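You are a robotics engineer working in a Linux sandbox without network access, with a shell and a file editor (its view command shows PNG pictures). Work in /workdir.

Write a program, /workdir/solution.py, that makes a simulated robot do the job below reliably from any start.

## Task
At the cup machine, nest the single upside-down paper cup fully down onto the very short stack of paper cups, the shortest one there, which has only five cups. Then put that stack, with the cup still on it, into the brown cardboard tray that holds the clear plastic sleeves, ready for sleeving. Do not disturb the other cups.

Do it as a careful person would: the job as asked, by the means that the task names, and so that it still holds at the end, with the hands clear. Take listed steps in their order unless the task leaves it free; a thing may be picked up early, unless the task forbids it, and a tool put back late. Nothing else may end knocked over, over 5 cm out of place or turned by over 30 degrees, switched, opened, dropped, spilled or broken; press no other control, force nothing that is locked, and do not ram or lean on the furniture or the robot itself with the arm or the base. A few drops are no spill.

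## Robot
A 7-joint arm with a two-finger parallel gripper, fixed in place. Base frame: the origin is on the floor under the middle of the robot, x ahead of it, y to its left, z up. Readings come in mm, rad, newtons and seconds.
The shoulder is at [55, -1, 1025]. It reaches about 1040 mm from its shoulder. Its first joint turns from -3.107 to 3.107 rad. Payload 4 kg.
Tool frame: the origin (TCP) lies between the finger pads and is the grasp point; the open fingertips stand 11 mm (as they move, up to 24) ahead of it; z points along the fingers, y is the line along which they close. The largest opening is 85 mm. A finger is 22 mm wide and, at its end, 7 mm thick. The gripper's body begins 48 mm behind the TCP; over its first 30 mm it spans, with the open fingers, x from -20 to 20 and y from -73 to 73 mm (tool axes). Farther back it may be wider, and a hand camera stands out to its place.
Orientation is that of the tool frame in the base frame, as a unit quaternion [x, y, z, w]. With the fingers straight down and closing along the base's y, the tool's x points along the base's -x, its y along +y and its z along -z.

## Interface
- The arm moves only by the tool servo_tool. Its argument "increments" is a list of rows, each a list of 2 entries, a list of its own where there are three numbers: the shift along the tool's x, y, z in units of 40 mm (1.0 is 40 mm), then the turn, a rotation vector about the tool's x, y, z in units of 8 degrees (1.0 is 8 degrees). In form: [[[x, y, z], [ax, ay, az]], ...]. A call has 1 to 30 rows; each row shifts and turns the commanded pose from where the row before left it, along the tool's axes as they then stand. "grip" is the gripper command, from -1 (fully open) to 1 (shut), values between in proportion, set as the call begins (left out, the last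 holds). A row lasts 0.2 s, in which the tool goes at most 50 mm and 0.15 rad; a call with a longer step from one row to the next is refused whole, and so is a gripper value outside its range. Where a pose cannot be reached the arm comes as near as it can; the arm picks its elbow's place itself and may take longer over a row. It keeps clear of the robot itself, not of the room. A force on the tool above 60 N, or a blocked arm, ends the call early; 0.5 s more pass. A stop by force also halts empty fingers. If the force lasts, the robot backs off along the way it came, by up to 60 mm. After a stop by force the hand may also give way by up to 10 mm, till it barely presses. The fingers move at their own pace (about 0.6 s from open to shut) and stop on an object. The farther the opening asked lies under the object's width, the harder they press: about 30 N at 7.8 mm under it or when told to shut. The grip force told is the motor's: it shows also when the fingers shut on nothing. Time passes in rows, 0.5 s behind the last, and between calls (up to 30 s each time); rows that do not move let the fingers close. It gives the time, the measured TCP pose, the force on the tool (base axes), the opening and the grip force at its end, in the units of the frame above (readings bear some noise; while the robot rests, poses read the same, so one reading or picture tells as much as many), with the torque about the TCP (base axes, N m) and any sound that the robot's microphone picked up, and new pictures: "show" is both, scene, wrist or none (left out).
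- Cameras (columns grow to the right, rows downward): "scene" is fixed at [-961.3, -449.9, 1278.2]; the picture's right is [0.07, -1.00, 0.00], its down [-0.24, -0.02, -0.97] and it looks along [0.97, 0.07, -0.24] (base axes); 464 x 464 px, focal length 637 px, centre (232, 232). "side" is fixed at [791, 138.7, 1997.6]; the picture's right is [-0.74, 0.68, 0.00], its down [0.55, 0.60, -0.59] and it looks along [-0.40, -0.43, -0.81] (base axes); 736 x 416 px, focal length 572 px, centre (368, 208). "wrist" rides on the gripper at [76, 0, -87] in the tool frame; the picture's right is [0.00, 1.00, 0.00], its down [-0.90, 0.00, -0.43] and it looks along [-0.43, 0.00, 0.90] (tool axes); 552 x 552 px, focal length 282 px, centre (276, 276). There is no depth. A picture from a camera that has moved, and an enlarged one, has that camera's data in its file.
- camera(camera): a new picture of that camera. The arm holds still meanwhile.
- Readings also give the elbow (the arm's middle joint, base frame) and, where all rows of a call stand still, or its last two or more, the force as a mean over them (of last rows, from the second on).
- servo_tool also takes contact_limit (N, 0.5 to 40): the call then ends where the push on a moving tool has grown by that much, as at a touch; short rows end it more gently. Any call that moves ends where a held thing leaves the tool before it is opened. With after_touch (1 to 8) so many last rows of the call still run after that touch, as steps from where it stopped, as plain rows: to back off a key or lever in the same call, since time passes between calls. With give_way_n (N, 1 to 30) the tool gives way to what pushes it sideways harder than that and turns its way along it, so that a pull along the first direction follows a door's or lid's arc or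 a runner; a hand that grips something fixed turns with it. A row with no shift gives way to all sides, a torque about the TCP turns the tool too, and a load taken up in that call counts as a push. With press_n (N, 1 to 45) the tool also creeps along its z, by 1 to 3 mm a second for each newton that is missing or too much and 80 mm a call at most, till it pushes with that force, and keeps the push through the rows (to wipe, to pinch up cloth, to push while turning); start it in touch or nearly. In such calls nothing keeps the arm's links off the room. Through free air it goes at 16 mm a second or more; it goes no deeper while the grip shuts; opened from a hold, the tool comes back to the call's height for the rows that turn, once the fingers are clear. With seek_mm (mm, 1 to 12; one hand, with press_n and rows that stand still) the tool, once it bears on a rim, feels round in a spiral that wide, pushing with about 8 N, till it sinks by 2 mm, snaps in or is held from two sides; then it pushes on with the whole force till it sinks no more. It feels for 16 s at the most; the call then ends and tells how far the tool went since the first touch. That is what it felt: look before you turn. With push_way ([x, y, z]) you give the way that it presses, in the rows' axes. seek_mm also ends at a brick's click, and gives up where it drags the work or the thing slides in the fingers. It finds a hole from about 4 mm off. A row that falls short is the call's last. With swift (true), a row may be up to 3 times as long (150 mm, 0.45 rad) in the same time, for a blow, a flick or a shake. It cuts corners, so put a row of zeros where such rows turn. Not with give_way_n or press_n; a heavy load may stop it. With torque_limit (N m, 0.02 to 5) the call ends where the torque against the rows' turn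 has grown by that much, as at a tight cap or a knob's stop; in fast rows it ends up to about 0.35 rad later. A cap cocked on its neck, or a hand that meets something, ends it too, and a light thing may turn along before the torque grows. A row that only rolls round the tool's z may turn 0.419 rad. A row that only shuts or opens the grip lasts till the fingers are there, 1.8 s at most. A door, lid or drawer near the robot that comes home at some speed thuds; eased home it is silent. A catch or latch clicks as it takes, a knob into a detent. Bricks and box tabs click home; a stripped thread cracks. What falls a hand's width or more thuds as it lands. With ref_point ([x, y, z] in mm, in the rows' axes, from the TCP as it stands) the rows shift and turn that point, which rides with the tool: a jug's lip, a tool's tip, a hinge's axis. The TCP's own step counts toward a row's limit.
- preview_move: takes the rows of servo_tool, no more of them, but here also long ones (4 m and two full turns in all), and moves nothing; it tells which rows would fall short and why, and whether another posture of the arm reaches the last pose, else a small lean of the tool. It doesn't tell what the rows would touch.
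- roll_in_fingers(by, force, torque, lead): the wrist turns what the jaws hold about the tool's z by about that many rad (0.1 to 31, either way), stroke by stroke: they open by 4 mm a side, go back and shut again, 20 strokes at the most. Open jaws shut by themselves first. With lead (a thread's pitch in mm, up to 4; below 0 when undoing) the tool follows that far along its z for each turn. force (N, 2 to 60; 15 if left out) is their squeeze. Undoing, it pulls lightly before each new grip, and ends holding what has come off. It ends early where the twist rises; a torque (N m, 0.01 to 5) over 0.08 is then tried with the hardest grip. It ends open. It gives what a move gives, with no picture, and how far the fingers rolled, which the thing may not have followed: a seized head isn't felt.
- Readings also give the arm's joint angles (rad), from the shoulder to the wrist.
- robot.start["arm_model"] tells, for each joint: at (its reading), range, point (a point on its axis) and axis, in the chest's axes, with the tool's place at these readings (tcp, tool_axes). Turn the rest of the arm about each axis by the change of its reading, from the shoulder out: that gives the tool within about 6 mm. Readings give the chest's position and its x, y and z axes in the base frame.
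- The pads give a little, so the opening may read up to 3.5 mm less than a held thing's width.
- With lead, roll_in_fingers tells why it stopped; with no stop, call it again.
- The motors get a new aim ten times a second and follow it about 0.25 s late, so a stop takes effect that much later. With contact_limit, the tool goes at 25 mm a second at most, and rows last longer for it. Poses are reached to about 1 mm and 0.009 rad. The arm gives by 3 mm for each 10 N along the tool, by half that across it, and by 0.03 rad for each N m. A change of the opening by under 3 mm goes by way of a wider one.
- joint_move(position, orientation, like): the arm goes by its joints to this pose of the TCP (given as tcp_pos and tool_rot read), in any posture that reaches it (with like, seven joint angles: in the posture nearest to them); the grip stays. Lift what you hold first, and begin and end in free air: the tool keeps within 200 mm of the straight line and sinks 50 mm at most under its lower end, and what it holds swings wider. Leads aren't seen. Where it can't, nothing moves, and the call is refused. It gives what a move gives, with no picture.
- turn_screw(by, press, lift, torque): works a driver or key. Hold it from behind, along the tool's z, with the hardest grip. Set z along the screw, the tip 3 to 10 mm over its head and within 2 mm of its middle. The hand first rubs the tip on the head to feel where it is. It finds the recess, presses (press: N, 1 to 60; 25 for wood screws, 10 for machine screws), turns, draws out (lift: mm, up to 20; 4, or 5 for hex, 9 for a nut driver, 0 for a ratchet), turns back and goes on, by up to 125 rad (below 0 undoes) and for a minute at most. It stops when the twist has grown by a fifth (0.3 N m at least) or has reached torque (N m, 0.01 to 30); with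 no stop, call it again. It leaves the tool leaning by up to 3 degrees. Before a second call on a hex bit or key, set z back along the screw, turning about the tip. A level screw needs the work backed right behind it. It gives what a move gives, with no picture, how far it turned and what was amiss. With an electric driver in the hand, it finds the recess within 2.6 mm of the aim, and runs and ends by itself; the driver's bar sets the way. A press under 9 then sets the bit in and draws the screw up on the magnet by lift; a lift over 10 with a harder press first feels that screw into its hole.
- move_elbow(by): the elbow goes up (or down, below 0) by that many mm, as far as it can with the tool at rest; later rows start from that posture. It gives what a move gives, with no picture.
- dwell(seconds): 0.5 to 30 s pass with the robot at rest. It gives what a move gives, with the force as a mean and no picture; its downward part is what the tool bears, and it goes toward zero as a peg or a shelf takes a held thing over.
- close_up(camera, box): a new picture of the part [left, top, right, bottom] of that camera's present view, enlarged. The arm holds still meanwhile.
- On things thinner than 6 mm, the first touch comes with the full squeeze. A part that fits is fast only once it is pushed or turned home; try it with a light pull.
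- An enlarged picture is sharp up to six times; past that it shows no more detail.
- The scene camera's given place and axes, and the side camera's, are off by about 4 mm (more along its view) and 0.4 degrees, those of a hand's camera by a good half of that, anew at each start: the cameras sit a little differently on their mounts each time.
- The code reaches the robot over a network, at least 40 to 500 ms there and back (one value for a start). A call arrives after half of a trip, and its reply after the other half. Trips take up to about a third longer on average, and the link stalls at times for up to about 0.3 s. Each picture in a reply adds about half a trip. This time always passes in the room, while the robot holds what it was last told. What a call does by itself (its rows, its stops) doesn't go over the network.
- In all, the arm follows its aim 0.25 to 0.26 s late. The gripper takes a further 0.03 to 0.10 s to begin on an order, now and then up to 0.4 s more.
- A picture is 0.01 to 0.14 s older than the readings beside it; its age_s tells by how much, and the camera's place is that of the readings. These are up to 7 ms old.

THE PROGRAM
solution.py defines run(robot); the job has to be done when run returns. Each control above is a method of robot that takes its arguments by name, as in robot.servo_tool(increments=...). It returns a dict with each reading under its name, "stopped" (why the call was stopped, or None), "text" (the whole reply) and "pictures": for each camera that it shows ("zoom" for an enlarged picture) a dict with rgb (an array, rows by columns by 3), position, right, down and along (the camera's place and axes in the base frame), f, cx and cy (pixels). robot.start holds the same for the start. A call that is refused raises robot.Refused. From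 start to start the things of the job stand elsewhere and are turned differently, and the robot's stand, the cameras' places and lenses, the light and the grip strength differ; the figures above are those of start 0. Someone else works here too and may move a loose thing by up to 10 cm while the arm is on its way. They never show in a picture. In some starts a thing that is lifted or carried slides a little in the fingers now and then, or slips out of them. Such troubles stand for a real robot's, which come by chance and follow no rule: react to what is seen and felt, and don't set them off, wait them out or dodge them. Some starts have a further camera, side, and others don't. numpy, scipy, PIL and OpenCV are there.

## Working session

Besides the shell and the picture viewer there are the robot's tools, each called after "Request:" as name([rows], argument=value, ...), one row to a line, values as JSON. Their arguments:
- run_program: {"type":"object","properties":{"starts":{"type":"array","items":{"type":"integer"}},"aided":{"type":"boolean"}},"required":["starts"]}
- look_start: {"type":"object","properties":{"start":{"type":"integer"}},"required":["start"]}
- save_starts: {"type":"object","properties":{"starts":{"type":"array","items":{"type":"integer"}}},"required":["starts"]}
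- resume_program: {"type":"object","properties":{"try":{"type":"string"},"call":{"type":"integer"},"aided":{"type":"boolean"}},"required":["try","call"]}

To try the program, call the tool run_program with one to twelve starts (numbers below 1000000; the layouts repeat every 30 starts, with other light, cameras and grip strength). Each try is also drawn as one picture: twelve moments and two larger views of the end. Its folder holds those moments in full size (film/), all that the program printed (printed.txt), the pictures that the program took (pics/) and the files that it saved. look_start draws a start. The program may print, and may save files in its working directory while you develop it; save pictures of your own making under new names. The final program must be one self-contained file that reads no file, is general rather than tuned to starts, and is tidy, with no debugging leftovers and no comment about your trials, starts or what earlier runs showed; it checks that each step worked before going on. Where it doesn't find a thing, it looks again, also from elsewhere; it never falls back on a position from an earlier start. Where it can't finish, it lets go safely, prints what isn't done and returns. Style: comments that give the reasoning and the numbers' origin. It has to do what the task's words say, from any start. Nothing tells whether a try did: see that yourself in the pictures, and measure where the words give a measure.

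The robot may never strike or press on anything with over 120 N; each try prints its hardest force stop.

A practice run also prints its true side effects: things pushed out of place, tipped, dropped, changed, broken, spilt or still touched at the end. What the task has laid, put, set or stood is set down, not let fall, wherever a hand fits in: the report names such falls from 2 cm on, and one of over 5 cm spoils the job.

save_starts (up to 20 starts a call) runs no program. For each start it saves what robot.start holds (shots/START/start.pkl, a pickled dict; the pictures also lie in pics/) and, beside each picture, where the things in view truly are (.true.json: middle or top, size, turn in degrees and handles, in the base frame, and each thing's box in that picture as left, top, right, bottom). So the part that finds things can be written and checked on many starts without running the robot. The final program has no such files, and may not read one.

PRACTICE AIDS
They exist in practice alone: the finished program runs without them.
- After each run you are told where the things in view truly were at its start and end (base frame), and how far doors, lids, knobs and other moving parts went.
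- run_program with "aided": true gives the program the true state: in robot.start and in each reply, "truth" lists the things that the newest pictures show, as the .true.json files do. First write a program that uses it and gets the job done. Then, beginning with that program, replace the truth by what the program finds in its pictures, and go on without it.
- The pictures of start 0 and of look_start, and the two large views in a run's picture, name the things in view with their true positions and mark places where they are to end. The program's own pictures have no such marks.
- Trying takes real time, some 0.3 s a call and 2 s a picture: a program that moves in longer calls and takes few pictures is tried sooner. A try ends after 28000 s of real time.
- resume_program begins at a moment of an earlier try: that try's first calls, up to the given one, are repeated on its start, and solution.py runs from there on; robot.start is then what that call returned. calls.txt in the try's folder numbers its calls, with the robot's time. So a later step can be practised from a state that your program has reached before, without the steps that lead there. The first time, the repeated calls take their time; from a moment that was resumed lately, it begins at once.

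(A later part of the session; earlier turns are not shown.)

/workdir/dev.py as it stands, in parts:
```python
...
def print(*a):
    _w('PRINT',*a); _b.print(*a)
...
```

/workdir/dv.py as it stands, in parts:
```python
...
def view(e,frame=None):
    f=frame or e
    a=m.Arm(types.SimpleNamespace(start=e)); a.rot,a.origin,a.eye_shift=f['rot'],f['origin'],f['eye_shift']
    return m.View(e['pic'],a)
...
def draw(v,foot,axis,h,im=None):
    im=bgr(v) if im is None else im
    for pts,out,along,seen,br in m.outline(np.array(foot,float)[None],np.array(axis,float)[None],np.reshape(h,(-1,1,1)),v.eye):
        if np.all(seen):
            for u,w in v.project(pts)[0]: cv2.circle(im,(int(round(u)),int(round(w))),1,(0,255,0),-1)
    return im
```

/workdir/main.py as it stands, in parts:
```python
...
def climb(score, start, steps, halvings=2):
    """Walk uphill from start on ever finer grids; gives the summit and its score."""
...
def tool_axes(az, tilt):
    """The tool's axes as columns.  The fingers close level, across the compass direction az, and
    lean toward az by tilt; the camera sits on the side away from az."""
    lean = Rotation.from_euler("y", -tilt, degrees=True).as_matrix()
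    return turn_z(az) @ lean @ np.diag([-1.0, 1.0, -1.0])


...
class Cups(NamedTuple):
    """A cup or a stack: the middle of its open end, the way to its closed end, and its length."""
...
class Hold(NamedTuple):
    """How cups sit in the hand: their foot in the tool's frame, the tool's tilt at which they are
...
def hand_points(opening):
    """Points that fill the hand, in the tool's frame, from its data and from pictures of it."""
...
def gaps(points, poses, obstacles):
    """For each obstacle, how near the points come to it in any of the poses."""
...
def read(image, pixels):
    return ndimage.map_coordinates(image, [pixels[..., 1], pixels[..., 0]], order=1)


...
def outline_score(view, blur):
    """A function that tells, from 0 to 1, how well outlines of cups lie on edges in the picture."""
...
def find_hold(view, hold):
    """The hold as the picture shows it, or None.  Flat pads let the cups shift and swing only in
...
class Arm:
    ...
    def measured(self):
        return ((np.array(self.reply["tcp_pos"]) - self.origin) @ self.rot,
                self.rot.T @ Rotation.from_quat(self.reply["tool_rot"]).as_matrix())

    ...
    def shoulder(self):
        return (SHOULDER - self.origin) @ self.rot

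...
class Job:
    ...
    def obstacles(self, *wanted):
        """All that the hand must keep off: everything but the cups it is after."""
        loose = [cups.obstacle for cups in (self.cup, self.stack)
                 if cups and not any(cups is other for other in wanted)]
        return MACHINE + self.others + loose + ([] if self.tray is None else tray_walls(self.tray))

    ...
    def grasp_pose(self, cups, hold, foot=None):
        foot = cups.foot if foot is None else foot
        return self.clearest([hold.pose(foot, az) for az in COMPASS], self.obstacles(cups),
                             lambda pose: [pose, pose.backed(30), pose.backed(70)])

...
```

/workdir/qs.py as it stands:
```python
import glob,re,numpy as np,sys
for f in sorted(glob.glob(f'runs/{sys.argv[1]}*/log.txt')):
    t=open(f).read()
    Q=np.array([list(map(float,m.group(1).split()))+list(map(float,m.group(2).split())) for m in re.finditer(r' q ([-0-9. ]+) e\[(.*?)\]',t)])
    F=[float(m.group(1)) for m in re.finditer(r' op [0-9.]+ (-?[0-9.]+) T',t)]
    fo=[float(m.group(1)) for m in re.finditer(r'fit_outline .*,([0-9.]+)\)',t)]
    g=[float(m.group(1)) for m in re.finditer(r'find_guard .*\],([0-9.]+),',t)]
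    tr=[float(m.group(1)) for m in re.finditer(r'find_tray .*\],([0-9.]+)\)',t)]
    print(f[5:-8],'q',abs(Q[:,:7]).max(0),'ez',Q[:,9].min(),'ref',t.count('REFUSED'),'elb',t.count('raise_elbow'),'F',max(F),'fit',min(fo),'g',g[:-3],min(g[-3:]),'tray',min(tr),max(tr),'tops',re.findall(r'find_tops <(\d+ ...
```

View /workdir/runs/019_start103/film.png

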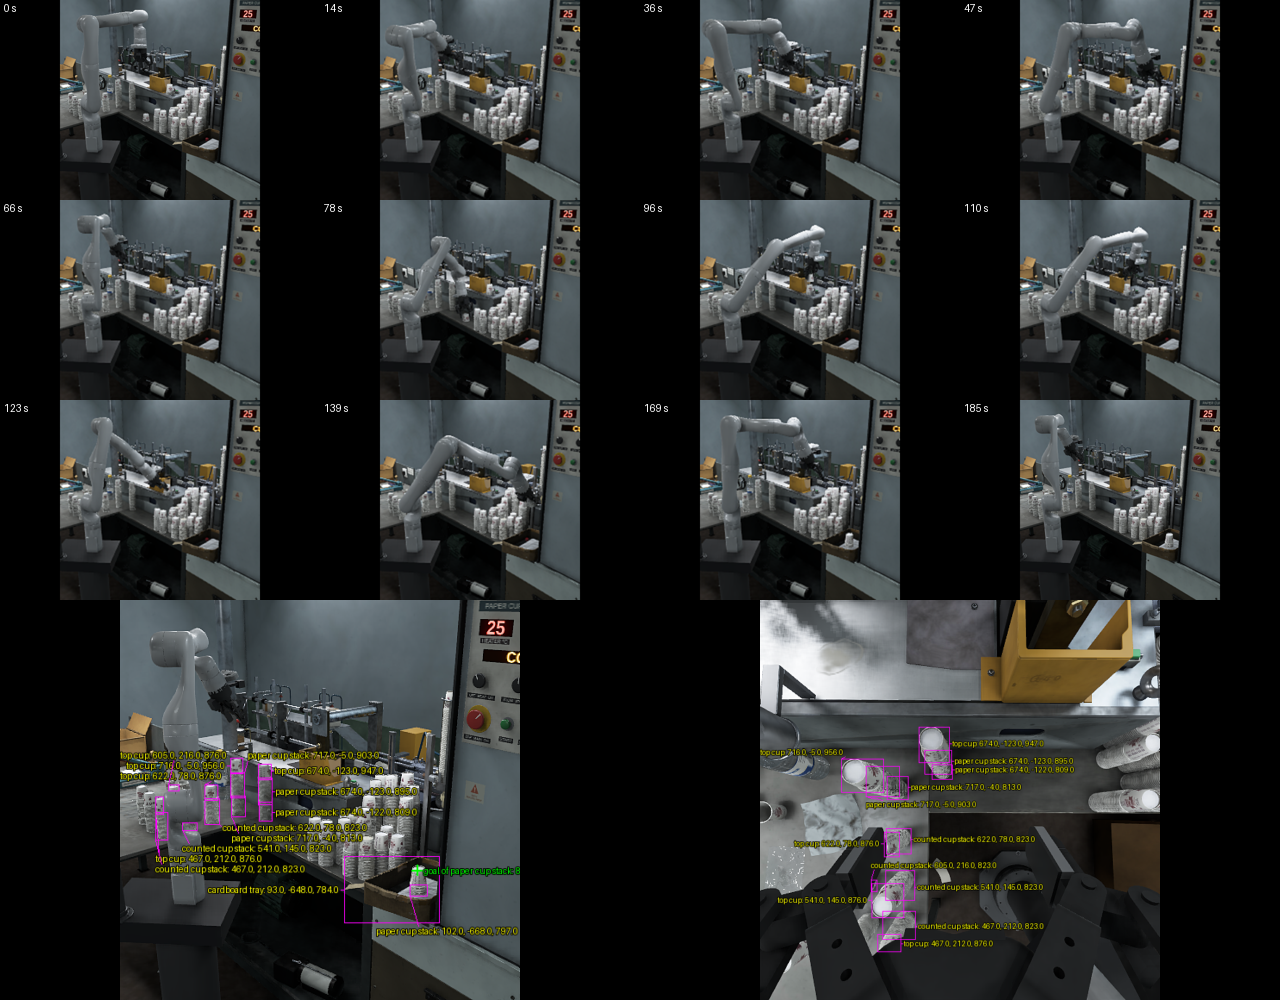

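```bash
cd /workdir; ls runs/019_start103 runs/019_start103/film; grep -h "fit_outline\|== " runs/019_start103/log.txt | head -40; python qs.py 019
```

```text
runs/019_start103:
calls.txt
film
film.png
log.txt
pics
printed.txt
solution.py
views.pkl

runs/019_start103/film:
00_0s.png
01_14s.png
02_36s.png
03_47s.png
04_66s.png
05_78s.png
06_96s.png
07_110s.png
08_123s.png
09_139s.png
10_169s.png
11_185s.png
== find_machine
== survey [-0.0 0.0 0.0]
== nest
== pick cup (Hold([13.0 0.0 35.7],20,50.00,45.50),Hold([-20.6 0.0 32.3],-40,50.00,45.50))
    fit_outline ([-110.4 156.3 751.2],0.81) 0.1s
    fit_outline ([8.2 0.6 43.3 12.1],0.51) 0.3s
    fit_outline ([45.2 79.5 936.2],0.69) 0.0s
    fit_outline ([12.0 1.3 35.3 18.4],0.77) 0.2s
== lower [45.2 79.5 961.2] _ 6
    fit_outline ([12.1 1.7 35.2 22.8],0.61) 0.3s
== draw_forward
== release
== deliver
== pick stack (Hold([-14.8 0.0 24.7],-45,75.00,50),Hold([11.3 0.0 31.0],20,75.00,50))
    fit_outline ([26.1 82.2 935.4],0.71) 0.1s
    fit_outline ([-21.7 1.0 22.5 -45.1],0.67) 0.3s
== lower [-85.3 -395.1 761.0] _ 3
    fit_outline ([-26.4 1.0 27.0 -45.1],0.57) 0.2s
== release
== survey [-30.0 25.0 0.0]
019_start100 q [1.6 1.1 0.7 2.1 0.7 1.8 2. ] ez 1232.0 ref 0 elb 1 F 20.7 fit 0.54 g [0.59] 0.69 tray 0.34 0.67 tops ['21', '18'] low 2
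019_start101 q [1.4 0.9 0.8 2.2 1.2 1.7 2.4] ez 1282.0 ref 1 elb 1 F 23.9 fit 0.51 g [0.61] 0.71 tray 0.32 0.65 tops ['19', '18'] low 2
019_start102 q [2.2 1.1 0.8 2.1 0.7 1.8 1.9] ez 1225.0 ref 1 elb 0 F 26.0 fit 0.59 g [0.44, 0.78] 0.69 tray 0.33 0.65 tops ['20', '18'] low 2
019_start103 q [2.2 1.1 0.8 2.1 0.8 1.9 1.9] ez 1232.0 ref 0 elb 0 F 27.9 fit 0.51 g [0.45, 0.78] 0.64 tray 0.28 0.56 tops ['20', '18'] low 2
019_start104 q [2.  1.1 1.  2.2 1.  2.  2. ] ez 1222.0 ref 1 elb 0 F 31.8 fit 0.49 g [0.33, 0.8] 0.7 tray 0.32 0.59 tops ['20', '18'] low 2
019_start105 q [2.4 1.1 0.8 2.  0.8 1.8 1.8] ez 1213.0 ref 0 elb 1 F 22.6 fit 0.55 g [0.54] 0.71 tray 0.31 0.65 tops ['21', '18'] low 2
019_start106 q [1.5 1.1 0.9 2.1 0.6 1.7 1.9] ez 1225.0 ref 1 elb 1 F 28.5 fit 0.6 g [0.62] 0.71 tray 0.31 0.67 tops ['20', '19'] low 2
019_start107 q [1.5 1.  0.7 2.1 0.8 1.9 2. ] ez 1250.0 ref 1 elb 0 F 22.9 fit 0.52 g [0.6] 0.69 tray 0.3 0.66 tops ['20', '18'] low 2
```

Request:
run_program(starts=[4,11], aided=true)

```text
start 4: the program ran to its end; ended at 178 s after 84 calls; force stops 0; side effects: none; picture: runs/020_start4/film.png
truly, at the start (base frame, mm): paper cup stack middle [513.0, -404.0, 970.0], turned 39.0 degrees; cardboard tray middle [93.0, -648.0, 784.0], turned -135.0 degrees; top cup middle [224.0, -470.0, 859.0], turned 134.0 degrees; top cup middle [206.0, -518.0, 859.0], turned 174.0 degrees; paper cup stack middle [224.0, -470.0, 815.0], turned 134.0 degrees; top cup middle [288.0, -389.0, 876.0], turned -105.0 degrees; paper cup stack middle [205.0, -518.0, 815.0], turned 174.0 degrees; top cup middle [301.0, -507.0, 918.0], turned -80.0 degrees; top cup middle [301.0, -446.0, 880.0], turned -135.0 degrees
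truly, at the end (base frame, mm): paper cup stack middle [94.0, -663.0, 797.0], turned 46.0 degrees; cardboard tray middle [93.0, -647.0, 784.0], turned -135.0 degrees; top cup middle [674.0, -122.0, 947.0], turned 85.0 degrees; top cup middle [716.0, -5.0, 956.0], turned -106.0 degrees; paper cup stack middle [674.0, -122.0, 895.0], turned 85.0 degrees; paper cup stack middle [717.0, -4.0, 903.0], turned -106.0 degrees; top cup middle [622.0, 78.0, 876.0], turned -160.0 degrees; top cup middle [541.0, 145.0, 876.0], turned 66.0 degrees; counted cup stack middle [622.0, 78.0, 823.0], turned -160.0 degrees; paper cup stack middle [674.0, -122.0, 809.0], turned 85.0 degrees; paper cup stack middle [717.0, -4.0, 813.0], turned -106.0 degrees; counted cup stack middle [541.0, 145.0, 823.0], turned 66.0 degrees; top cup middle [605.0, 216.0, 876.0], turned 133.0 degrees; top cup middle [467.0, 212.0, 876.0], turned -135.0 degrees; counted cup stack middle [605.0, 216.0, 823.0], turned 133.0 degrees; counted cup stack middle [467.0, 212.0, 823.0], turned -135.0 degrees
truly, parts that move: deck stop button slides from 0 (shut) to 3 (open) mm: -0 at the start, -0 to -0 on the way, -0 at the end; deck start button slides from 0 (shut) to 3 (open) mm: -0 at the start, -0 to -0 on the way, -0 at the end; mould carousel turns from 0 (shut) to 360 (open) degrees: 0 at the start, 0 to 0 on the way, 0 at the end
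Done: the cup is nested on the short stack, and the stack stands in the tray.

start 11: the program ran to its end; ended at 174 s after 80 calls; force stops 0; side effects: none; picture: runs/020_start11/film.png
truly, at the start (base frame, mm): paper cup stack middle [623.0, 80.0, 970.0], turned 127.0 degrees; cardboard tray middle [474.0, -392.0, 784.0], turned -90.0 degrees; top cup middle [513.0, 390.0, 947.0], turned 130.0 degrees; paper cup stack middle [513.0, 390.0, 895.0], turned 130.0 degrees; top cup middle [460.0, 503.0, 956.0], turned -61.0 degrees; paper cup stack middle [460.0, 503.0, 903.0], turned -61.0 degrees; top cup middle [335.0, 495.0, 876.0], turned -115.0 degrees; top cup middle [426.0, -18.0, 872.0], turned 106.0 degrees; top cup middle [230.0, 485.0, 876.0], turned 111.0 degrees; top cup middle [460.0, 150.0, 775.0], turned -90.0 degrees; paper cup stack middle [513.0, 390.0, 809.0], turned 130.0 degrees; deck start button middle [667.0, 53.0, 955.0], slid to -0.0 (shut 0.0, open 3.0); counted cup stack middle [335.0, 495.0, 823.0], turned -115.0 degrees; top cup middle [428.0, -72.0, 876.0], turned -60.0 degrees; paper cup stack middle [427.0, -16.0, 821.0], turned 106.0 degrees; counted cup stack middle [230.0, 485.0, 823.0], turned 111.0 degrees
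truly, at the end (base frame, mm): paper cup stack middle [488.0, -403.0, 797.0], turned 137.0 degrees; cardboard tray middle [474.0, -392.0, 784.0], turned -90.0 degrees; top cup middle [513.0, 390.0, 947.0], turned 130.0 degrees; top cup middle [460.0, 503.0, 956.0], turned -61.0 degrees; paper cup stack middle [513.0, 390.0, 895.0], turned 130.0 degrees; paper cup stack middle [460.0, 503.0, 903.0], turned -61.0 degrees; top cup middle [335.0, 495.0, 876.0], turned -115.0 degrees; top cup middle [230.0, 485.0, 876.0], turned 111.0 degrees; counted cup stack middle [335.0, 495.0, 823.0], turned -115.0 degrees; paper cup stack middle [513.0, 390.0, 809.0], turned 130.0 degrees; paper cup stack middle [460.0, 504.0, 813.0], turned -61.0 degrees; counted cup stack middle [230.0, 485.0, 823.0], turned 111.0 degrees; top cup middle [225.0, 580.0, 876.0], turned 178.0 degrees; top cup middle [130.0, 480.0, 876.0], turned -90.0 degrees; counted cup stack middle [130.0, 480.0, 823.0], turned -90.0 degrees; lid middle [515.0, 715.0, 960.0], turned -90.0 degrees
truly, parts that move: deck start button slides from 0 (shut) to 3 (open) mm: -0 at the start, -0 to -0 on the way, -0 at the end; deck stop button slides from 0 (shut) to 3 (open) mm: -0 at the start, -0 to -0 on the way, -0 at the end; main switch turns from 0 (shut) to 90 (open) degrees: 90 at the start, 90 to 90 on the way, 90 at the end; heater switch turns from 0 (shut) to 60 (open) degrees: 0 at the start, 0 to 0 on the way, 0 at the end; mould carousel turns from 0 (shut) to 360 (open) degrees: 0 at the start, 0 to 0 on the way, 0 at the end
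Done: the cup is nested on the short stack, and the stack stands in the tray.
```

```bash
cd /workdir && for s in 4 11; do echo "#### $s"; sed -n '/== nest/,/== survey/p' runs/020_start$s/log.txt | grep -E "look|fit_outline|==|grip" | cut -c1-170; done; ls runs | tr '\n' ' ' | cut -c1-1500
```

```text
#### 4
== nest
== pick cup (Hold([13.0 0.0 35.7],20,50.00,45.50),Hold([-20.6 0.0 32.3],-40,50.00,45.50))
   grip [-162.2 329.7 1166.8] az180 t-30 op 60.2 0.1 T 69.1   
   look [-106.9 179.8 854.1] az260 t20 op 60.2 0.1 T 73.8   #10 | st [27.5 82.5 970.0] t0 | cup [-111.1 156.1 775.0] t0
    fit_outline ([-110.5 158.2 751.0],0.81) 0.1s
   grip [-109.7 158.2 788.0] az260 t20 op 45.5 15.6 T 79.1   
   grip [-109.7 158.2 787.9] az260 t20 op 45.5 34.7 T 80.4   
   look [-31.3 78.3 1058.4] az95 t20 op 44.5 31.7 T 92.3   #11 | st [27.5 82.5 970.0] t0 | cup [-32.7 79.0 1041.0] t0
    fit_outline ([12.4 0.2 39.4 19.2],0.66) 0.3s
    fit_outline ([28.1 83.2 935.5],0.74) 0.0s
   look [26.8 83.8 1061.4] az95 t19 op 44.5 31.5 T 95.2   #12 | st [27.5 82.5 970.0] t0 | cup [25.3 84.6 1044.0] t1
    fit_outline ([11.9 0.0 39.3 19.4],0.69) 0.3s
== lower [28.1 83.2 960.5] _ 6
   look [29.8 80.8 1002.3] az95 t19 op 44.5 31.1 T 102.4   #13 | st [28.2 81.8 971.0] t0 | cup [28.2 81.8 985.0] t1
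    fit_outline ([11.2 0.3 40.1 19.4],0.60) 0.3s
== draw_forward
== release
   grip [27.5 82.8 1002.8] az95 t19 op 60.5 0.1 T 105.3   
== deliver
== pick stack (Hold([-14.8 0.0 24.7],-45,75.00,50),Hold([11.3 0.0 31.0],20,75.00,50))
   grip [28.8 59.6 1068.7] az95 t19 op 60.5 0.1 T 108.0   
   look [-29.2 84.7 1012.3] az180 t-45 op 60.5 0.0 T 115.6   #14 | st [26.7 83.2 970.0] t0 | cup [26.7 83.2 985.0] t0
    fit_outline ([26.6 84.7 937.0],0.71) 0.0s
   grip [19.7 85.1 962.1] az180 t-45 op 50.0 18.4 T 122.8   
   grip [18.7 85.9 962.5] az180 t-45 op 50.0 34.6 T 124.2   
   look [-94.1 -399.1 939.0] az190 t-45 op 50.0 34.3 T 135.8   #15 | st [-85.7 -399.7 947.0] t0 | cup [-85.7 -399.7 962.0] t0
    fit_outline ([-17.7 -0.9 26.0 -47.5],0.63) 0.3s
== lower [-87.0 -395.0 761.0] _ 3
   look [-95.0 -396.8 789.7] az190 t-48 op 50.0 34.1 T 144.7   #16 | st [-87.1 -396.9 798.0] t3 | cup [-87.8 -397.6 813.0] t3
    fit_outline ([-18.9 -1.6 31.2 -43.8],0.54) 0.4s
== release
   grip [-94.9 -396.8 789.8] az190 t-48 op 60.3 0.0 T 146.6   
== survey [-30.0 25.0 0.0]
#### 11
== nest
== pick cup (Hold([13.0 0.0 35.7],20,50.00,45.50),Hold([-20.6 0.0 32.3],-40,50.00,45.50))
   grip [-162.4 330.1 1167.1] az180 t-30 op 60.5 0.0 T 66.5   
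   look [-105.6 182.7 851.6] az260 t20 op 59.7 0.2 T 71.0   #9 | st [52.0 85.0 970.0] t0 | cup [-111.0 155.0 775.0] t0
    fit_outline ([-110.2 157.9 751.0],0.83) 0.0s
   grip [-110.2 157.5 788.1] az260 t20 op 45.7 17.1 T 76.4   
   grip [-110.1 157.5 788.1] az260 t20 op 45.7 27.8 T 77.5   
   look [-4.7 79.6 1056.2] az95 t20 op 44.8 25.6 T 89.1   #10 | st [52.0 85.0 970.0] t0 | cup [-5.0 78.0 1039.0] t2
    fit_outline ([15.6 0.4 37.9 21.6],0.72) 0.2s
    fit_outline ([52.5 85.8 935.4],0.73) 0.0s
   look [53.4 87.1 1061.1] az95 t22 op 44.8 25.2 T 91.6   #11 | st [52.0 85.0 970.0] t0 | cup [53.0 86.0 1044.0] t1
    fit_outline ([14.7 0.7 38.8 20.2],0.75) 0.2s
== lower [52.5 85.8 960.4] _ 6
   look [52.9 86.2 1002.1] az95 t20 op 44.8 26.3 T 97.5   #12 | st [53.0 84.0 971.0] t0 | cup [53.0 85.0 985.0] t1
    fit_outline ([15.0 -0.1 38.6 22.4],0.67) 0.3s
== draw_forward
== release
   grip [27.4 84.8 1003.7] az95 t20 op 60.7 0.0 T 101.2   
== deliver
== pick stack (Hold([-14.8 0.0 24.7],-45,75.00,50),Hold([11.3 0.0 31.0],20,75.00,50))
   grip [29.1 61.9 1069.9] az95 t20 op 60.7 0.0 T 103.7   
   look [-30.4 86.1 1011.0] az180 t-45 op 60.7 0.1 T 110.7   #13 | st [26.0 83.0 970.0] t0 | cup [26.0 83.0 985.0] t0
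    fit_outline ([26.4 84.0 936.6],0.73) 0.0s
   grip [18.7 83.8 963.8] az180 t-45 op 49.9 22.9 T 115.5   
   look [-93.5 -396.6 939.2] az190 t-45 op 49.9 22.6 T 128.2   #14 | st [-83.0 -397.0 946.0] t0 | cup [-83.0 -397.0 961.0] t0
    fit_outline ([-13.7 -0.3 24.0 -45.6],0.75) 0.3s
== lower [-87.4 -395.1 761.0] _ 3
   look [-92.8 -396.8 789.5] az190 t-46 op 49.9 22.5 T 135.8   #15 | st [-83.0 -398.0 797.0] t1 | cup [-83.0 -398.0 811.0] t1
    fit_outline ([-16.2 -0.2 32.8 -41.6],0.54) 0.3s
== release
   grip [-93.7 -397.1 789.1] az190 t-46 op 60.3 0.1 T 137.5   
== survey [-30.0 25.0 0.0]
003_start0 004_start1 005_start1 006_start0 006_start19 007_start10 007_start11 007_start12 007_start14 007_start2 007_start3 007_start4 007_start5 007_start6 007_start7 007_start8 007_start9 008_start12 008_start13 008_start15 008_start16 008_start17 008_start18 008_start2 008_start20 008_start4 008_start5 008_start6 008_start8 009_start19 009_start4 010_start2 011_start2 012_start10 012_start19 012_start2 012_start4 012_start7 013_start19 013_start32 013_start36 013_start37 013_start52 013_start53 014_start31 014_start33 014_start35 014_start36 014_start38 014_start39 014_start40 014_start41 014_start42 014_start52 015_start38 015_start40 015_start43 015_start44 015_start45 015_start46 015_start47 015_start48 015_start49 015_start50 015_start51 015_start54 016_start46 017_start44 017_start46 017_start55 017_start56 017_start57 017_start58 017_start59 017_start60 018_start58 018_start61 018_start62 018_start63 018_start64 018_start65 018_start66 018_start67 018_start68 018_start69 019_start100 019_start101 019_start102 019_start103 019_start104 019_start105 019_start106 019_start107 020_start11 020_start4 
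```

```bash
cd /workdir && for r in 009 012; do echo "#### $r"; sed -n '/== nest/,/== deliver/p' runs/${r}_start4/log.txt | grep -E "look|fit_outline|==|grip|PRINT|stop|left" | cut -c1-190 | head -24; done; ls runs/007_start11 runs/007_start4; cat runs/007_start11/printed.txt | tail -20 | cut -c1-250; cat runs/007_start11/calls.txt | tail -22 | cut -c1-200
```

```text
#### 009
== nest
== pick cup (Hold([13.0 0.0 35.7],20,50.00,45.50),Hold([-20.6 0.0 32.3],-40,50.00,45.50))
   grip [-211.1 -369.5 1164.7] az180 t-30 op 60.0 0.0 T 79.2  
   look [-104.3 179.4 856.4] az260 t20 op 60.4 0.0 T 87.0  #11 | st [27.5 82.5 970.0] t0 | cup [-111.1 156.1 775.0] t0
    fit_outline ([-110.1 157.4 750.7],0.81) 0.1s
   grip [-110.2 157.8 788.4] az260 t20 op 45.2 14.8 T 93.3  
   grip [-110.2 157.8 788.4] az260 t20 op 45.2 27.4 T 94.6  
   move [-116.4 154.4 1031.5] az260 t19 op 36.5 0.2 T 98.1 stopped in row 7: the held thing left the tool; the commanded pose is  
PRINT Setback: stopped in row 7: the held thing left the tool; the commanded pose is now the measured one
== free_hand
   grip [-116.0 154.8 1029.1] az260 t19 op 60.3 0.1 T 100.4  
== survey [-30.0 25.0 0.0]
   grip [-112.4 174.3 1084.8] az260 t19 op 85.0 0.0 T 102.9  
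   look [-191.2 356.3 1164.2] az180 t-30 op 85.0 0.1 T 107.5  #12 | st [27.5 82.5 970.0] t0 | cup [-112.6 154.6 775.0] t0
   look [-153.9 157.9 1165.3] az180 t-30 op 85.0 0.0 T 110.7  #13 | st [27.5 82.5 970.0] t0 | cup [-112.6 154.6 775.0] t0
   look [-232.7 -34.8 1166.4] az180 t-30 op 85.0 0.1 T 113.8  #14 | st [27.5 82.5 970.0] t0
   look [-172.3 -194.5 1164.0] az180 t-30 op 85.0 0.1 T 116.8  #15 | st [27.5 82.5 970.0] t0
   look [-242.3 -345.5 1163.1] az180 t-30 op 85.0 0.1 T 119.7  #16 | st [27.5 82.5 970.0] t0
== nest
== pick cup (Hold([13.0 0.0 35.7],20,50.00,45.50),Hold([-20.6 0.0 32.3],-40,50.00,45.50))
   grip [-242.2 -345.4 1163.2] az180 t-30 op 60.5 0.0 T 145.3  
   look [-109.0 176.8 852.7] az260 t20 op 60.5 0.1 T 152.8  #17 | st [27.5 82.5 970.0] t0 | cup [-112.6 154.6 775.0] t0
    fit_outline ([-111.9 155.9 750.8],0.81) 0.0s
   grip [-112.6 155.7 788.1] az260 t20 op 45.7 17.7 T 160.9  
#### 012
runs/007_start11:
calls.txt
film
film.png
log.pkl
log.txt
pics
printed.txt
solution.py

runs/007_start4:
calls.txt
film
film.png
log.pkl
log.txt
pics
printed.txt
solution.py
1 13.8 s joint_move
2 14.6 s servo_tool
3 16.6 s servo_tool
4 18.9 s servo_tool
5 20.2 s servo_tool
6 21.6 s servo_tool
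7 23.1 s servo_tool
8 24.5 s servo_tool
9 26.6 s servo_tool
10 28.9 s servo_tool
11 30.1 s servo_tool
12 33.4 s servo_tool
13 34.4 s servo_tool
14 36.3 s servo_tool
15 37.7 s servo_tool
16 38.7 s servo_tool
17 39.7 s servo_tool
18 42.5 s servo_tool
19 43.8 s servo_tool
20 45.0 s servo_tool
21 47.2 s servo_tool
22 48.2 s servo_tool
```

```bash
cd /workdir && cat > ex.py <<'E'
import re,glob,sys,numpy as np, main as m
for d in sorted(sum([glob.glob(f'runs/{r}_start*') for r in sys.argv[1:]],[])):
    L=open(d+'/log.txt').read().split('\n'); out=d[5:]+' '
    for i,l in enumerate(L):
        if l.startswith('== lower'):
            seat=np.array(re.search(r'\[(.*?)\]',l).group(1).split(),float)
            try:
                lk=L[i+2]; at=np.array(re.search(r'\[(.*?)\]',lk).group(1).split(),float); az,t=map(float,re.search(r'az(\S+) t(\S+)',lk).groups())
                g=re.search(r'\[(.*?)\],([\d.]+)',L[i+3]); f=np.array(g.group(1).split(),float)
            except Exception as e: out+=' ?'; continue
            j=i
            while 'fit_outline' not in L[j] or len(re.search(r'\[(.*?)\]',L[j]).group(1).split())!=4: j-=1
            g0=re.search(r'\[(.*?)\],([\d.]+)',L[j]); f0=np.array(g0.group(1).split(),float)
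            z=(at+m.tool_axes(az,t)@f[:3])[2]; z0=(at+m.tool_axes(az,t)@f0[:3])[2]
            ref=960 if seat[2]>900 else 761
            out+=f'| ex {z-seat[2]:5.1f} abs {z-ref:5.1f} s{g.group(2)} t{f[3]-t:5.1f} prev {z0-ref:5.1f} s{g0.group(2)} '
    print(out)
E
python ex.py 015 017 018 019 020
```

```text
015_start38 | ex   0.1 abs   1.1 s0.67 t  3.5 prev   1.5 s0.78 | ex  -4.7 abs  -4.7 s0.57 t -0.9 prev   4.3 s0.64 
015_start40 | ex   0.4 abs   0.8 s0.68 t  4.6 prev   1.3 s0.74 | ex  -8.5 abs  -8.5 s0.55 t  2.6 prev   1.6 s0.76 
015_start43 | ex   0.2 abs   0.2 s0.60 t  1.5 prev   0.7 s0.75 | ex  -9.0 abs  -9.0 s0.53 t -0.4 prev  -2.4 s0.64 
015_start44 | ex   3.0 abs   3.9 s0.53 t -7.9 prev   1.2 s0.65 | ex   2.5 abs   3.4 s0.48 t -4.9 prev   4.5 s0.53 | ex  -7.8 abs  -7.8 s0.53 t  2.0 prev  -2.5 s0.64 | ex  -8.6 abs  -8.8 s0.73 t -1.2 prev  -8.6 s0.71 | ex  -8.6 abs  -8.6 s0.51 t  1.0 prev  -3.2 s0.62 
015_start45 | ex  -0.2 abs   0.8 s0.67 t  0.9 prev   2.7 s0.74 | ex  -7.3 abs  -7.3 s0.55 t  0.5 prev  -1.2 s0.67 
015_start46 | ex   0.6 abs   2.1 s0.56 t -0.5 prev   0.8 s0.71 | ex   3.7 abs  -8.4 s0.74 t -1.1 prev  -8.3 s0.71 
015_start47 | ex   1.5 abs   2.5 s0.50 t -2.8 prev   1.2 s0.68 | ex  -0.0 abs  -0.0 s0.66 t -0.1 prev   0.7 s0.74 
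015_start48 | ex   1.5 abs   2.6 s0.53 t -1.6 prev   1.3 s0.74 | ex  -8.0 abs  -8.0 s0.49 t  0.5 prev  -3.0 s0.60 
015_start49 | ex   0.8 abs   1.1 s0.60 t -2.1 prev   0.6 s0.76 | ex   0.4 abs   0.4 s0.66 t  0.0 prev   1.1 s0.76 
015_start50 | ex   0.1 abs   1.1 s0.63 t  1.9 prev   1.9 s0.74 | ex  -4.3 abs  -4.3 s0.56 t  5.9 prev   4.9 s0.67 
015_start51 | ex   0.7 abs   0.9 s0.66 t  0.5 prev   1.0 s0.70 | ex  -4.8 abs  -4.8 s0.54 t -0.1 prev   1.4 s0.76 
015_start54 | ex  -0.4 abs   1.0 s0.69 t  3.1 prev   1.2 s0.74 | ex   0.6 abs   0.6 s0.63 t -2.4 prev   1.3 s0.71 
017_start44 | ex   2.6 abs   4.0 s0.51 t -6.5 prev   1.4 s0.66 | ex   3.9 abs   5.3 s0.48 t-15.2 prev   3.9 s0.51 | ex  -8.9 abs  -8.9 s0.52 t  0.6 prev  -2.9 s0.62 
017_start46 | ex   0.1 abs   0.8 s0.56 t  3.9 prev   1.2 s0.74 | ex   2.2 abs   2.2 s0.60 t  0.9 prev   2.9 s0.70 
017_start55 | ex   0.4 abs   0.4 s0.63 t  3.4 prev   3.0 s0.77 | ex  -9.7 abs  -9.7 s0.48 t  1.0 prev  -4.9 s0.58 
017_start56 | ex   0.2 abs   1.3 s0.56 t  2.6 prev   0.8 s0.68 | ex  -7.2 abs  -7.2 s0.50 t  2.0 prev   4.0 s0.66 
017_start57 | ex   0.5 abs   0.7 s0.62 t  1.0 prev   0.2 s0.76 | ex  -8.6 abs  -8.6 s0.57 t -2.4 prev  -2.1 s0.64 
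017_start58 | ex   0.2 abs   0.8 s0.66 t  4.9 prev   5.7 s0.79 | ex  -4.5 abs  -4.5 s0.53 t  6.2 prev   3.9 s0.67 
017_start59 | ex   0.4 abs   1.2 s0.61 t  0.4 prev   1.5 s0.76 | ex   1.6 abs   1.6 s0.62 t -0.5 prev   2.5 s0.74 
017_start60 | ex   0.3 abs   0.6 s0.69 t -0.8 prev   1.6 s0.78 | ex  -7.9 abs  -7.9 s0.53 t  2.1 prev   1.8 s0.74 
018_start58 | ex  -1.0 abs   0.2 s0.69 t -0.8 prev   3.6 s0.79 | ex  -8.8 abs  -8.8 s0.56 t  3.2 prev   0.8 s0.69 
018_start61 | ex  -0.5 abs   1.1 s0.63 t  2.5 prev   1.2 s0.75 | ex   0.8 abs   0.8 s0.63 t  1.9 prev  -2.8 s0.61 
018_start62 | ex  -3.6 abs  -3.0 s0.56 t  0.9 prev   1.7 s0.78 | ex   1.1 abs   1.1 s0.63 t  0.1 prev   1.7 s0.72 
018_start63 | ex   0.4 abs   1.2 s0.62 t  1.8 prev   1.5 s0.74 | ex  -8.6 abs  -8.6 s0.51 t -3.4 prev  -2.0 s0.62 
018_start64 | ex  -0.8 abs   0.7 s0.63 t  1.2 prev   1.3 s0.70 | ex   0.9 abs   0.9 s0.55 t-15.2 prev  -1.0 s0.59 
018_start65 | ex   2.2 abs   2.3 s0.53 t -1.9 prev   1.1 s0.77 | ex  -3.5 abs  -3.5 s0.55 t  6.0 prev   5.0 s0.66 
018_start66 | ex   0.4 abs   1.1 s0.64 t -0.4 prev   1.3 s0.70 | ex   0.3 abs   0.3 s0.65 t  0.4 prev   0.7 s0.74 
018_start67 | ex  -0.6 abs   0.8 s0.59 t  1.0 prev   1.2 s0.68 | ex  -5.9 abs  -5.9 s0.54 t-14.9 prev  -2.1 s0.58 
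018_start68 | ex   0.3 abs   0.8 s0.65 t  1.9 prev   1.1 s0.74 | ex  -0.0 abs  -0.0 s0.61 t  0.5 prev   1.0 s0.72 
018_start69 | ex   0.6 abs   1.3 s0.60 t  1.9 prev   1.4 s0.79 | ex   1.4 abs   1.4 s0.62 t -0.2 prev   2.1 s0.74 
019_start100 | ex   0.1 abs   0.7 s0.64 t -0.9 prev   0.7 s0.74 | ex   0.7 abs   0.7 s0.58 t -0.6 prev   1.6 s0.73 
019_start101 | ex   0.7 abs   0.8 s0.60 t -0.4 prev   0.9 s0.72 | ex  -9.1 abs  -9.1 s0.51 t  1.0 prev   1.4 s0.71 
019_start102 | ex  -0.2 abs   0.6 s0.59 t  0.5 prev   1.1 s0.77 | ex   0.9 abs   0.9 s0.62 t  1.8 prev   1.3 s0.72 
019_start103 | ex  -0.0 abs   1.2 s0.61 t  3.8 prev   1.1 s0.77 | ex  -7.0 abs  -7.0 s0.57 t -0.1 prev  -0.5 s0.67 
019_start104 | ex   1.2 abs   2.7 s0.49 t -5.9 prev   1.4 s0.67 | ex -10.1 abs -10.1 s0.49 t -1.1 prev   1.8 s0.71 
019_start105 | ex  -0.3 abs   1.1 s0.61 t -0.8 prev   1.2 s0.75 | ex  -4.3 abs  -4.3 s0.55 t -0.4 prev  -2.8 s0.63 
019_start106 | ex  -0.5 abs   0.2 s0.60 t  2.6 prev   0.7 s0.76 | ex  -0.1 abs  -0.1 s0.61 t -0.1 prev   0.6 s0.73 
019_start107 | ex  -0.6 abs   0.4 s0.57 t -0.4 prev   0.8 s0.68 | ex  -6.6 abs  -6.6 s0.52 t  0.5 prev  -0.2 s0.63 
020_start11 | ex   0.3 abs   0.7 s0.67 t  2.4 prev   0.6 s0.75 | ex  -5.9 abs  -5.9 s0.54 t  4.4 prev   2.0 s0.75 
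020_start4 | ex   0.2 abs   0.7 s0.60 t  0.4 prev   1.3 s0.69 | ex  -6.2 abs  -6.2 s0.54 t  4.2 prev  -1.9 s0.63 
```

```bash
cd /workdir && cat > t_room.py <<'E'
import numpy as np, types, glob, re, main as m, dv
seen=set()
for d in sorted(glob.glob('runs/01[5789]_start*')):
    s=int(d.split('start')[1])%30
    if s in seen: continue
    seen.add(s)
    R=dv.raw(d[5:]); e=R[-1]
    j=m.Job(types.SimpleNamespace(start=e)); a=j.arm; a.rot,a.origin=e['rot'],e['origin']; a.aim=a.measured()
    L=open(d+'/log.txt').read(); seat=np.array(re.search(r'== lower \[(.*?)\]',L).group(1).split(),float)
    j.stack=m.Cups(np.array([seat[0],seat[1],935.]),m.UP,75.)
    o=[]
    for h in m.STACK_HOLDS:
        p=j.grasp_pose(j.stack,h)
        o.append(None if p is None else (int(p.az),round(m.gaps(m.hand_points(60),[p],j.obstacles(j.stack)).min(),1)))
    print(s,seat[:2],a.shoulder.round(),o)
E
python t_room.py
```

```text
8 [33.6 93.4] [-577.   50. 1025.] [None, (90, np.float64(9.5))]
10 [39.6 87.1] [-561.   10. 1025.] [None, (90, np.float64(6.4))]
13 [46.6 81. ] [-579.   54. 1025.] [None, None]
14 [23.8 70. ] [-579.  103. 1025.] [None, (100, np.float64(4.3))]
15 [24.  92.1] [-578.    2. 1025.] [(190, np.float64(2.4)), (90, np.float64(9.5))]
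16 [46.7 72.7] [-560.   57. 1025.] [None, None]
17 [35.4 72.8] [-561.    7. 1025.] [None, (100, np.float64(8.3))]
18 [49.4 75.3] [-561.   59. 1025.] [None, None]
19 [56.1 81.5] [-631.  -29. 1025.] [None, None]
20 [57.2 93.1] [-529.  104. 1025.] [None, None]
21 [23.4 92. ] [-579.  102. 1025.] [(190, np.float64(2.4)), (90, np.float64(9.5))]
24 [25.8 86.4] [-528.    0. 1025.] [(180, np.float64(2.4)), (100, np.float64(9.5))]
25 [24.8 92.6] [-579.   52. 1025.] [(190, np.float64(2.4)), (90, np.float64(9.5))]
26 [36.2 79.3] [-578.    0. 1025.] [None, (100, np.float64(8.2))]
27 [22.9 93.7] [-529.   51. 1025.] [(190, np.float64(2.1)), (90, np.float64(9.5))]
28 [24.  93.5] [-530.   54. 1025.] [(190, np.float64(2.3)), (90, np.float64(9.5))]
29 [23.4 91.2] [-530.   54. 1025.] [(190, np.float64(2.4)), (90, np.float64(9.5))]
0 [56.4 83.3] [-580.    4. 1025.] [None, None]
1 [23.2 91.7] [-578.   53. 1025.] [(190, np.float64(2.4)), (90, np.float64(9.5))]
2 [54.5 75.8] [-561.    8. 1025.] [None, None]
3 [38.  94.4] [-561.  -43. 1025.] [None, (90, np.float64(8.0))]
4 [27.4 82.1] [-578.   52. 1025.] [(180, np.float64(2.0)), (100, np.float64(9.5))]
5 [48.5 76.7] [-559.    7. 1025.] [None, None]
6 [25.1 92.7] [-628.   -2. 1025.] [(190, np.float64(2.4)), (90, np.float64(9.5))]
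7 [35.1 78.7] [-580.    4. 1025.] [None, (100, np.float64(8.4))]
9 [55.4 74.6] [-529.   53. 1025.] [None, None]
11 [52.9 86. ] [-511.    9. 1025.] [None, None]
12 [54.  79.8] [-578.   50. 1025.] [None, None]
```

```bash
cd /workdir && grep -n -B1 "fit_outline" runs/019_start103/log.txt | grep -E "look|fit" | cut -c1-120; cat > t_h.py <<'E'
import numpy as np, cv2, main as m, dv
from tools import sheet
R=dv.raw('019_start103'); ims=[]
for k in (11,12,13,15,16):
    e=R[k]; v=dv.view(e); h=m.Hold(*e['hold'])
    n=m.find_hold(v,h) or h
    fine=m.outline_score(v,1.0)
    def shape(fits):
        axes = np.stack([-np.sin(np.radians(fits[:, 3])), 0 * fits[:, 3], -np.cos(np.radians(fits[:, 3]))], -1)
        return v.tcp + fits[:, :3] @ v.tool.T, axes @ v.tool.T, h.height
    print(k,h.foot.round(1),h.tilt,'->',n.foot.round(1),n.tilt, 'local',m.climb(lambda f:fine(*shape(f)),np.array([*h.foot,h.tilt]),np.array([.8,.4,.8,1])))
    im=dv.draw(v,v.tcp+v.tool@n.foot,v.tool@n.axis,n.height)
    ims.append(cv2.resize(im[230:470,156:396],None,fx=2,fy=2))
cv2.imwrite('/tmp/a.png',np.vstack([np.hstack(ims[:3]),np.hstack(ims[3:]+[ims[0]*0])]))
E
python t_h.py
```

```text
40-   look [-103.3 182.4 853.6] az260 t20 op 59.8 0.0 T 70.3   #10
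41:    fit_outline ([-110.4 156.3 751.2],0.81) 0.1s
53-   look [-6.4 80.9 1057.8] az90 t20 op 45.7 27.0 T 93.1   #11
54:    fit_outline ([8.2 0.6 43.3 12.1],0.51) 0.3s
55:    fit_outline ([45.2 79.5 936.2],0.69) 0.0s
57-   look [45.9 78.0 1067.6] az90 t12 op 45.7 26.8 T 96.0   #12
58:    fit_outline ([12.0 1.3 35.3 18.4],0.77) 0.2s
64-   look [45.3 78.8 998.4] az90 t19 op 45.7 27.1 T 104.2   #13
65:    fit_outline ([12.1 1.7 35.2 22.8],0.61) 0.3s
77-   look [-29.1 84.4 1012.0] az180 t-45 op 60.2 0.0 T 120.1   #14
78:    fit_outline ([26.1 82.2 935.4],0.71) 0.1s
91-   look [-91.7 -396.2 938.7] az190 t-45 op 49.9 26.5 T 142.3   #15
92:    fit_outline ([-21.7 1.0 22.5 -45.1],0.67) 0.3s
98-   look [-85.3 -395.1 791.8] az190 t-45 op 49.9 26.7 T 150.6   #16
99:    fit_outline ([-26.4 1.0 27.0 -45.1],0.57) 0.2s
11 [13.   0.  35.7] 20 -> [ 8.2  0.6 43.3] 12.125 local (array([12.79676545,  1.8       , 34.50831959, 20.        ]), np.float64(0.69784168339288))
12 [ 8.2  0.6 43.3] 12.125 -> [12.   1.3 35.3] 18.375 local (array([ 7.79676545,  0.1       , 43.90831959, 12.125     ]), np.float64(0.4681903439084731))
13 [12.   1.3 35.3] 18.375 -> [12.1  1.6 35.2] 22.75 local (array([10.99676545,  1.7       , 35.50831959, 16.625     ]), np.float64(0.5807571930025068))
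15 [-14.8   0.   24.7] -45 -> [-21.7   1.   22.5] -45.125 local (array([-14.6492424 ,  -1.        ,  25.54873734, -47.75      ]), np.float64(0.1971971607155349))
16 [-21.7   1.   22.5] -45.125 -> [-26.4   1.   27. ] -45.125 local (array([-21.9492424 ,   0.85      ,  23.34873734, -45.125     ]), np.float64(0.5961318706658763))
```

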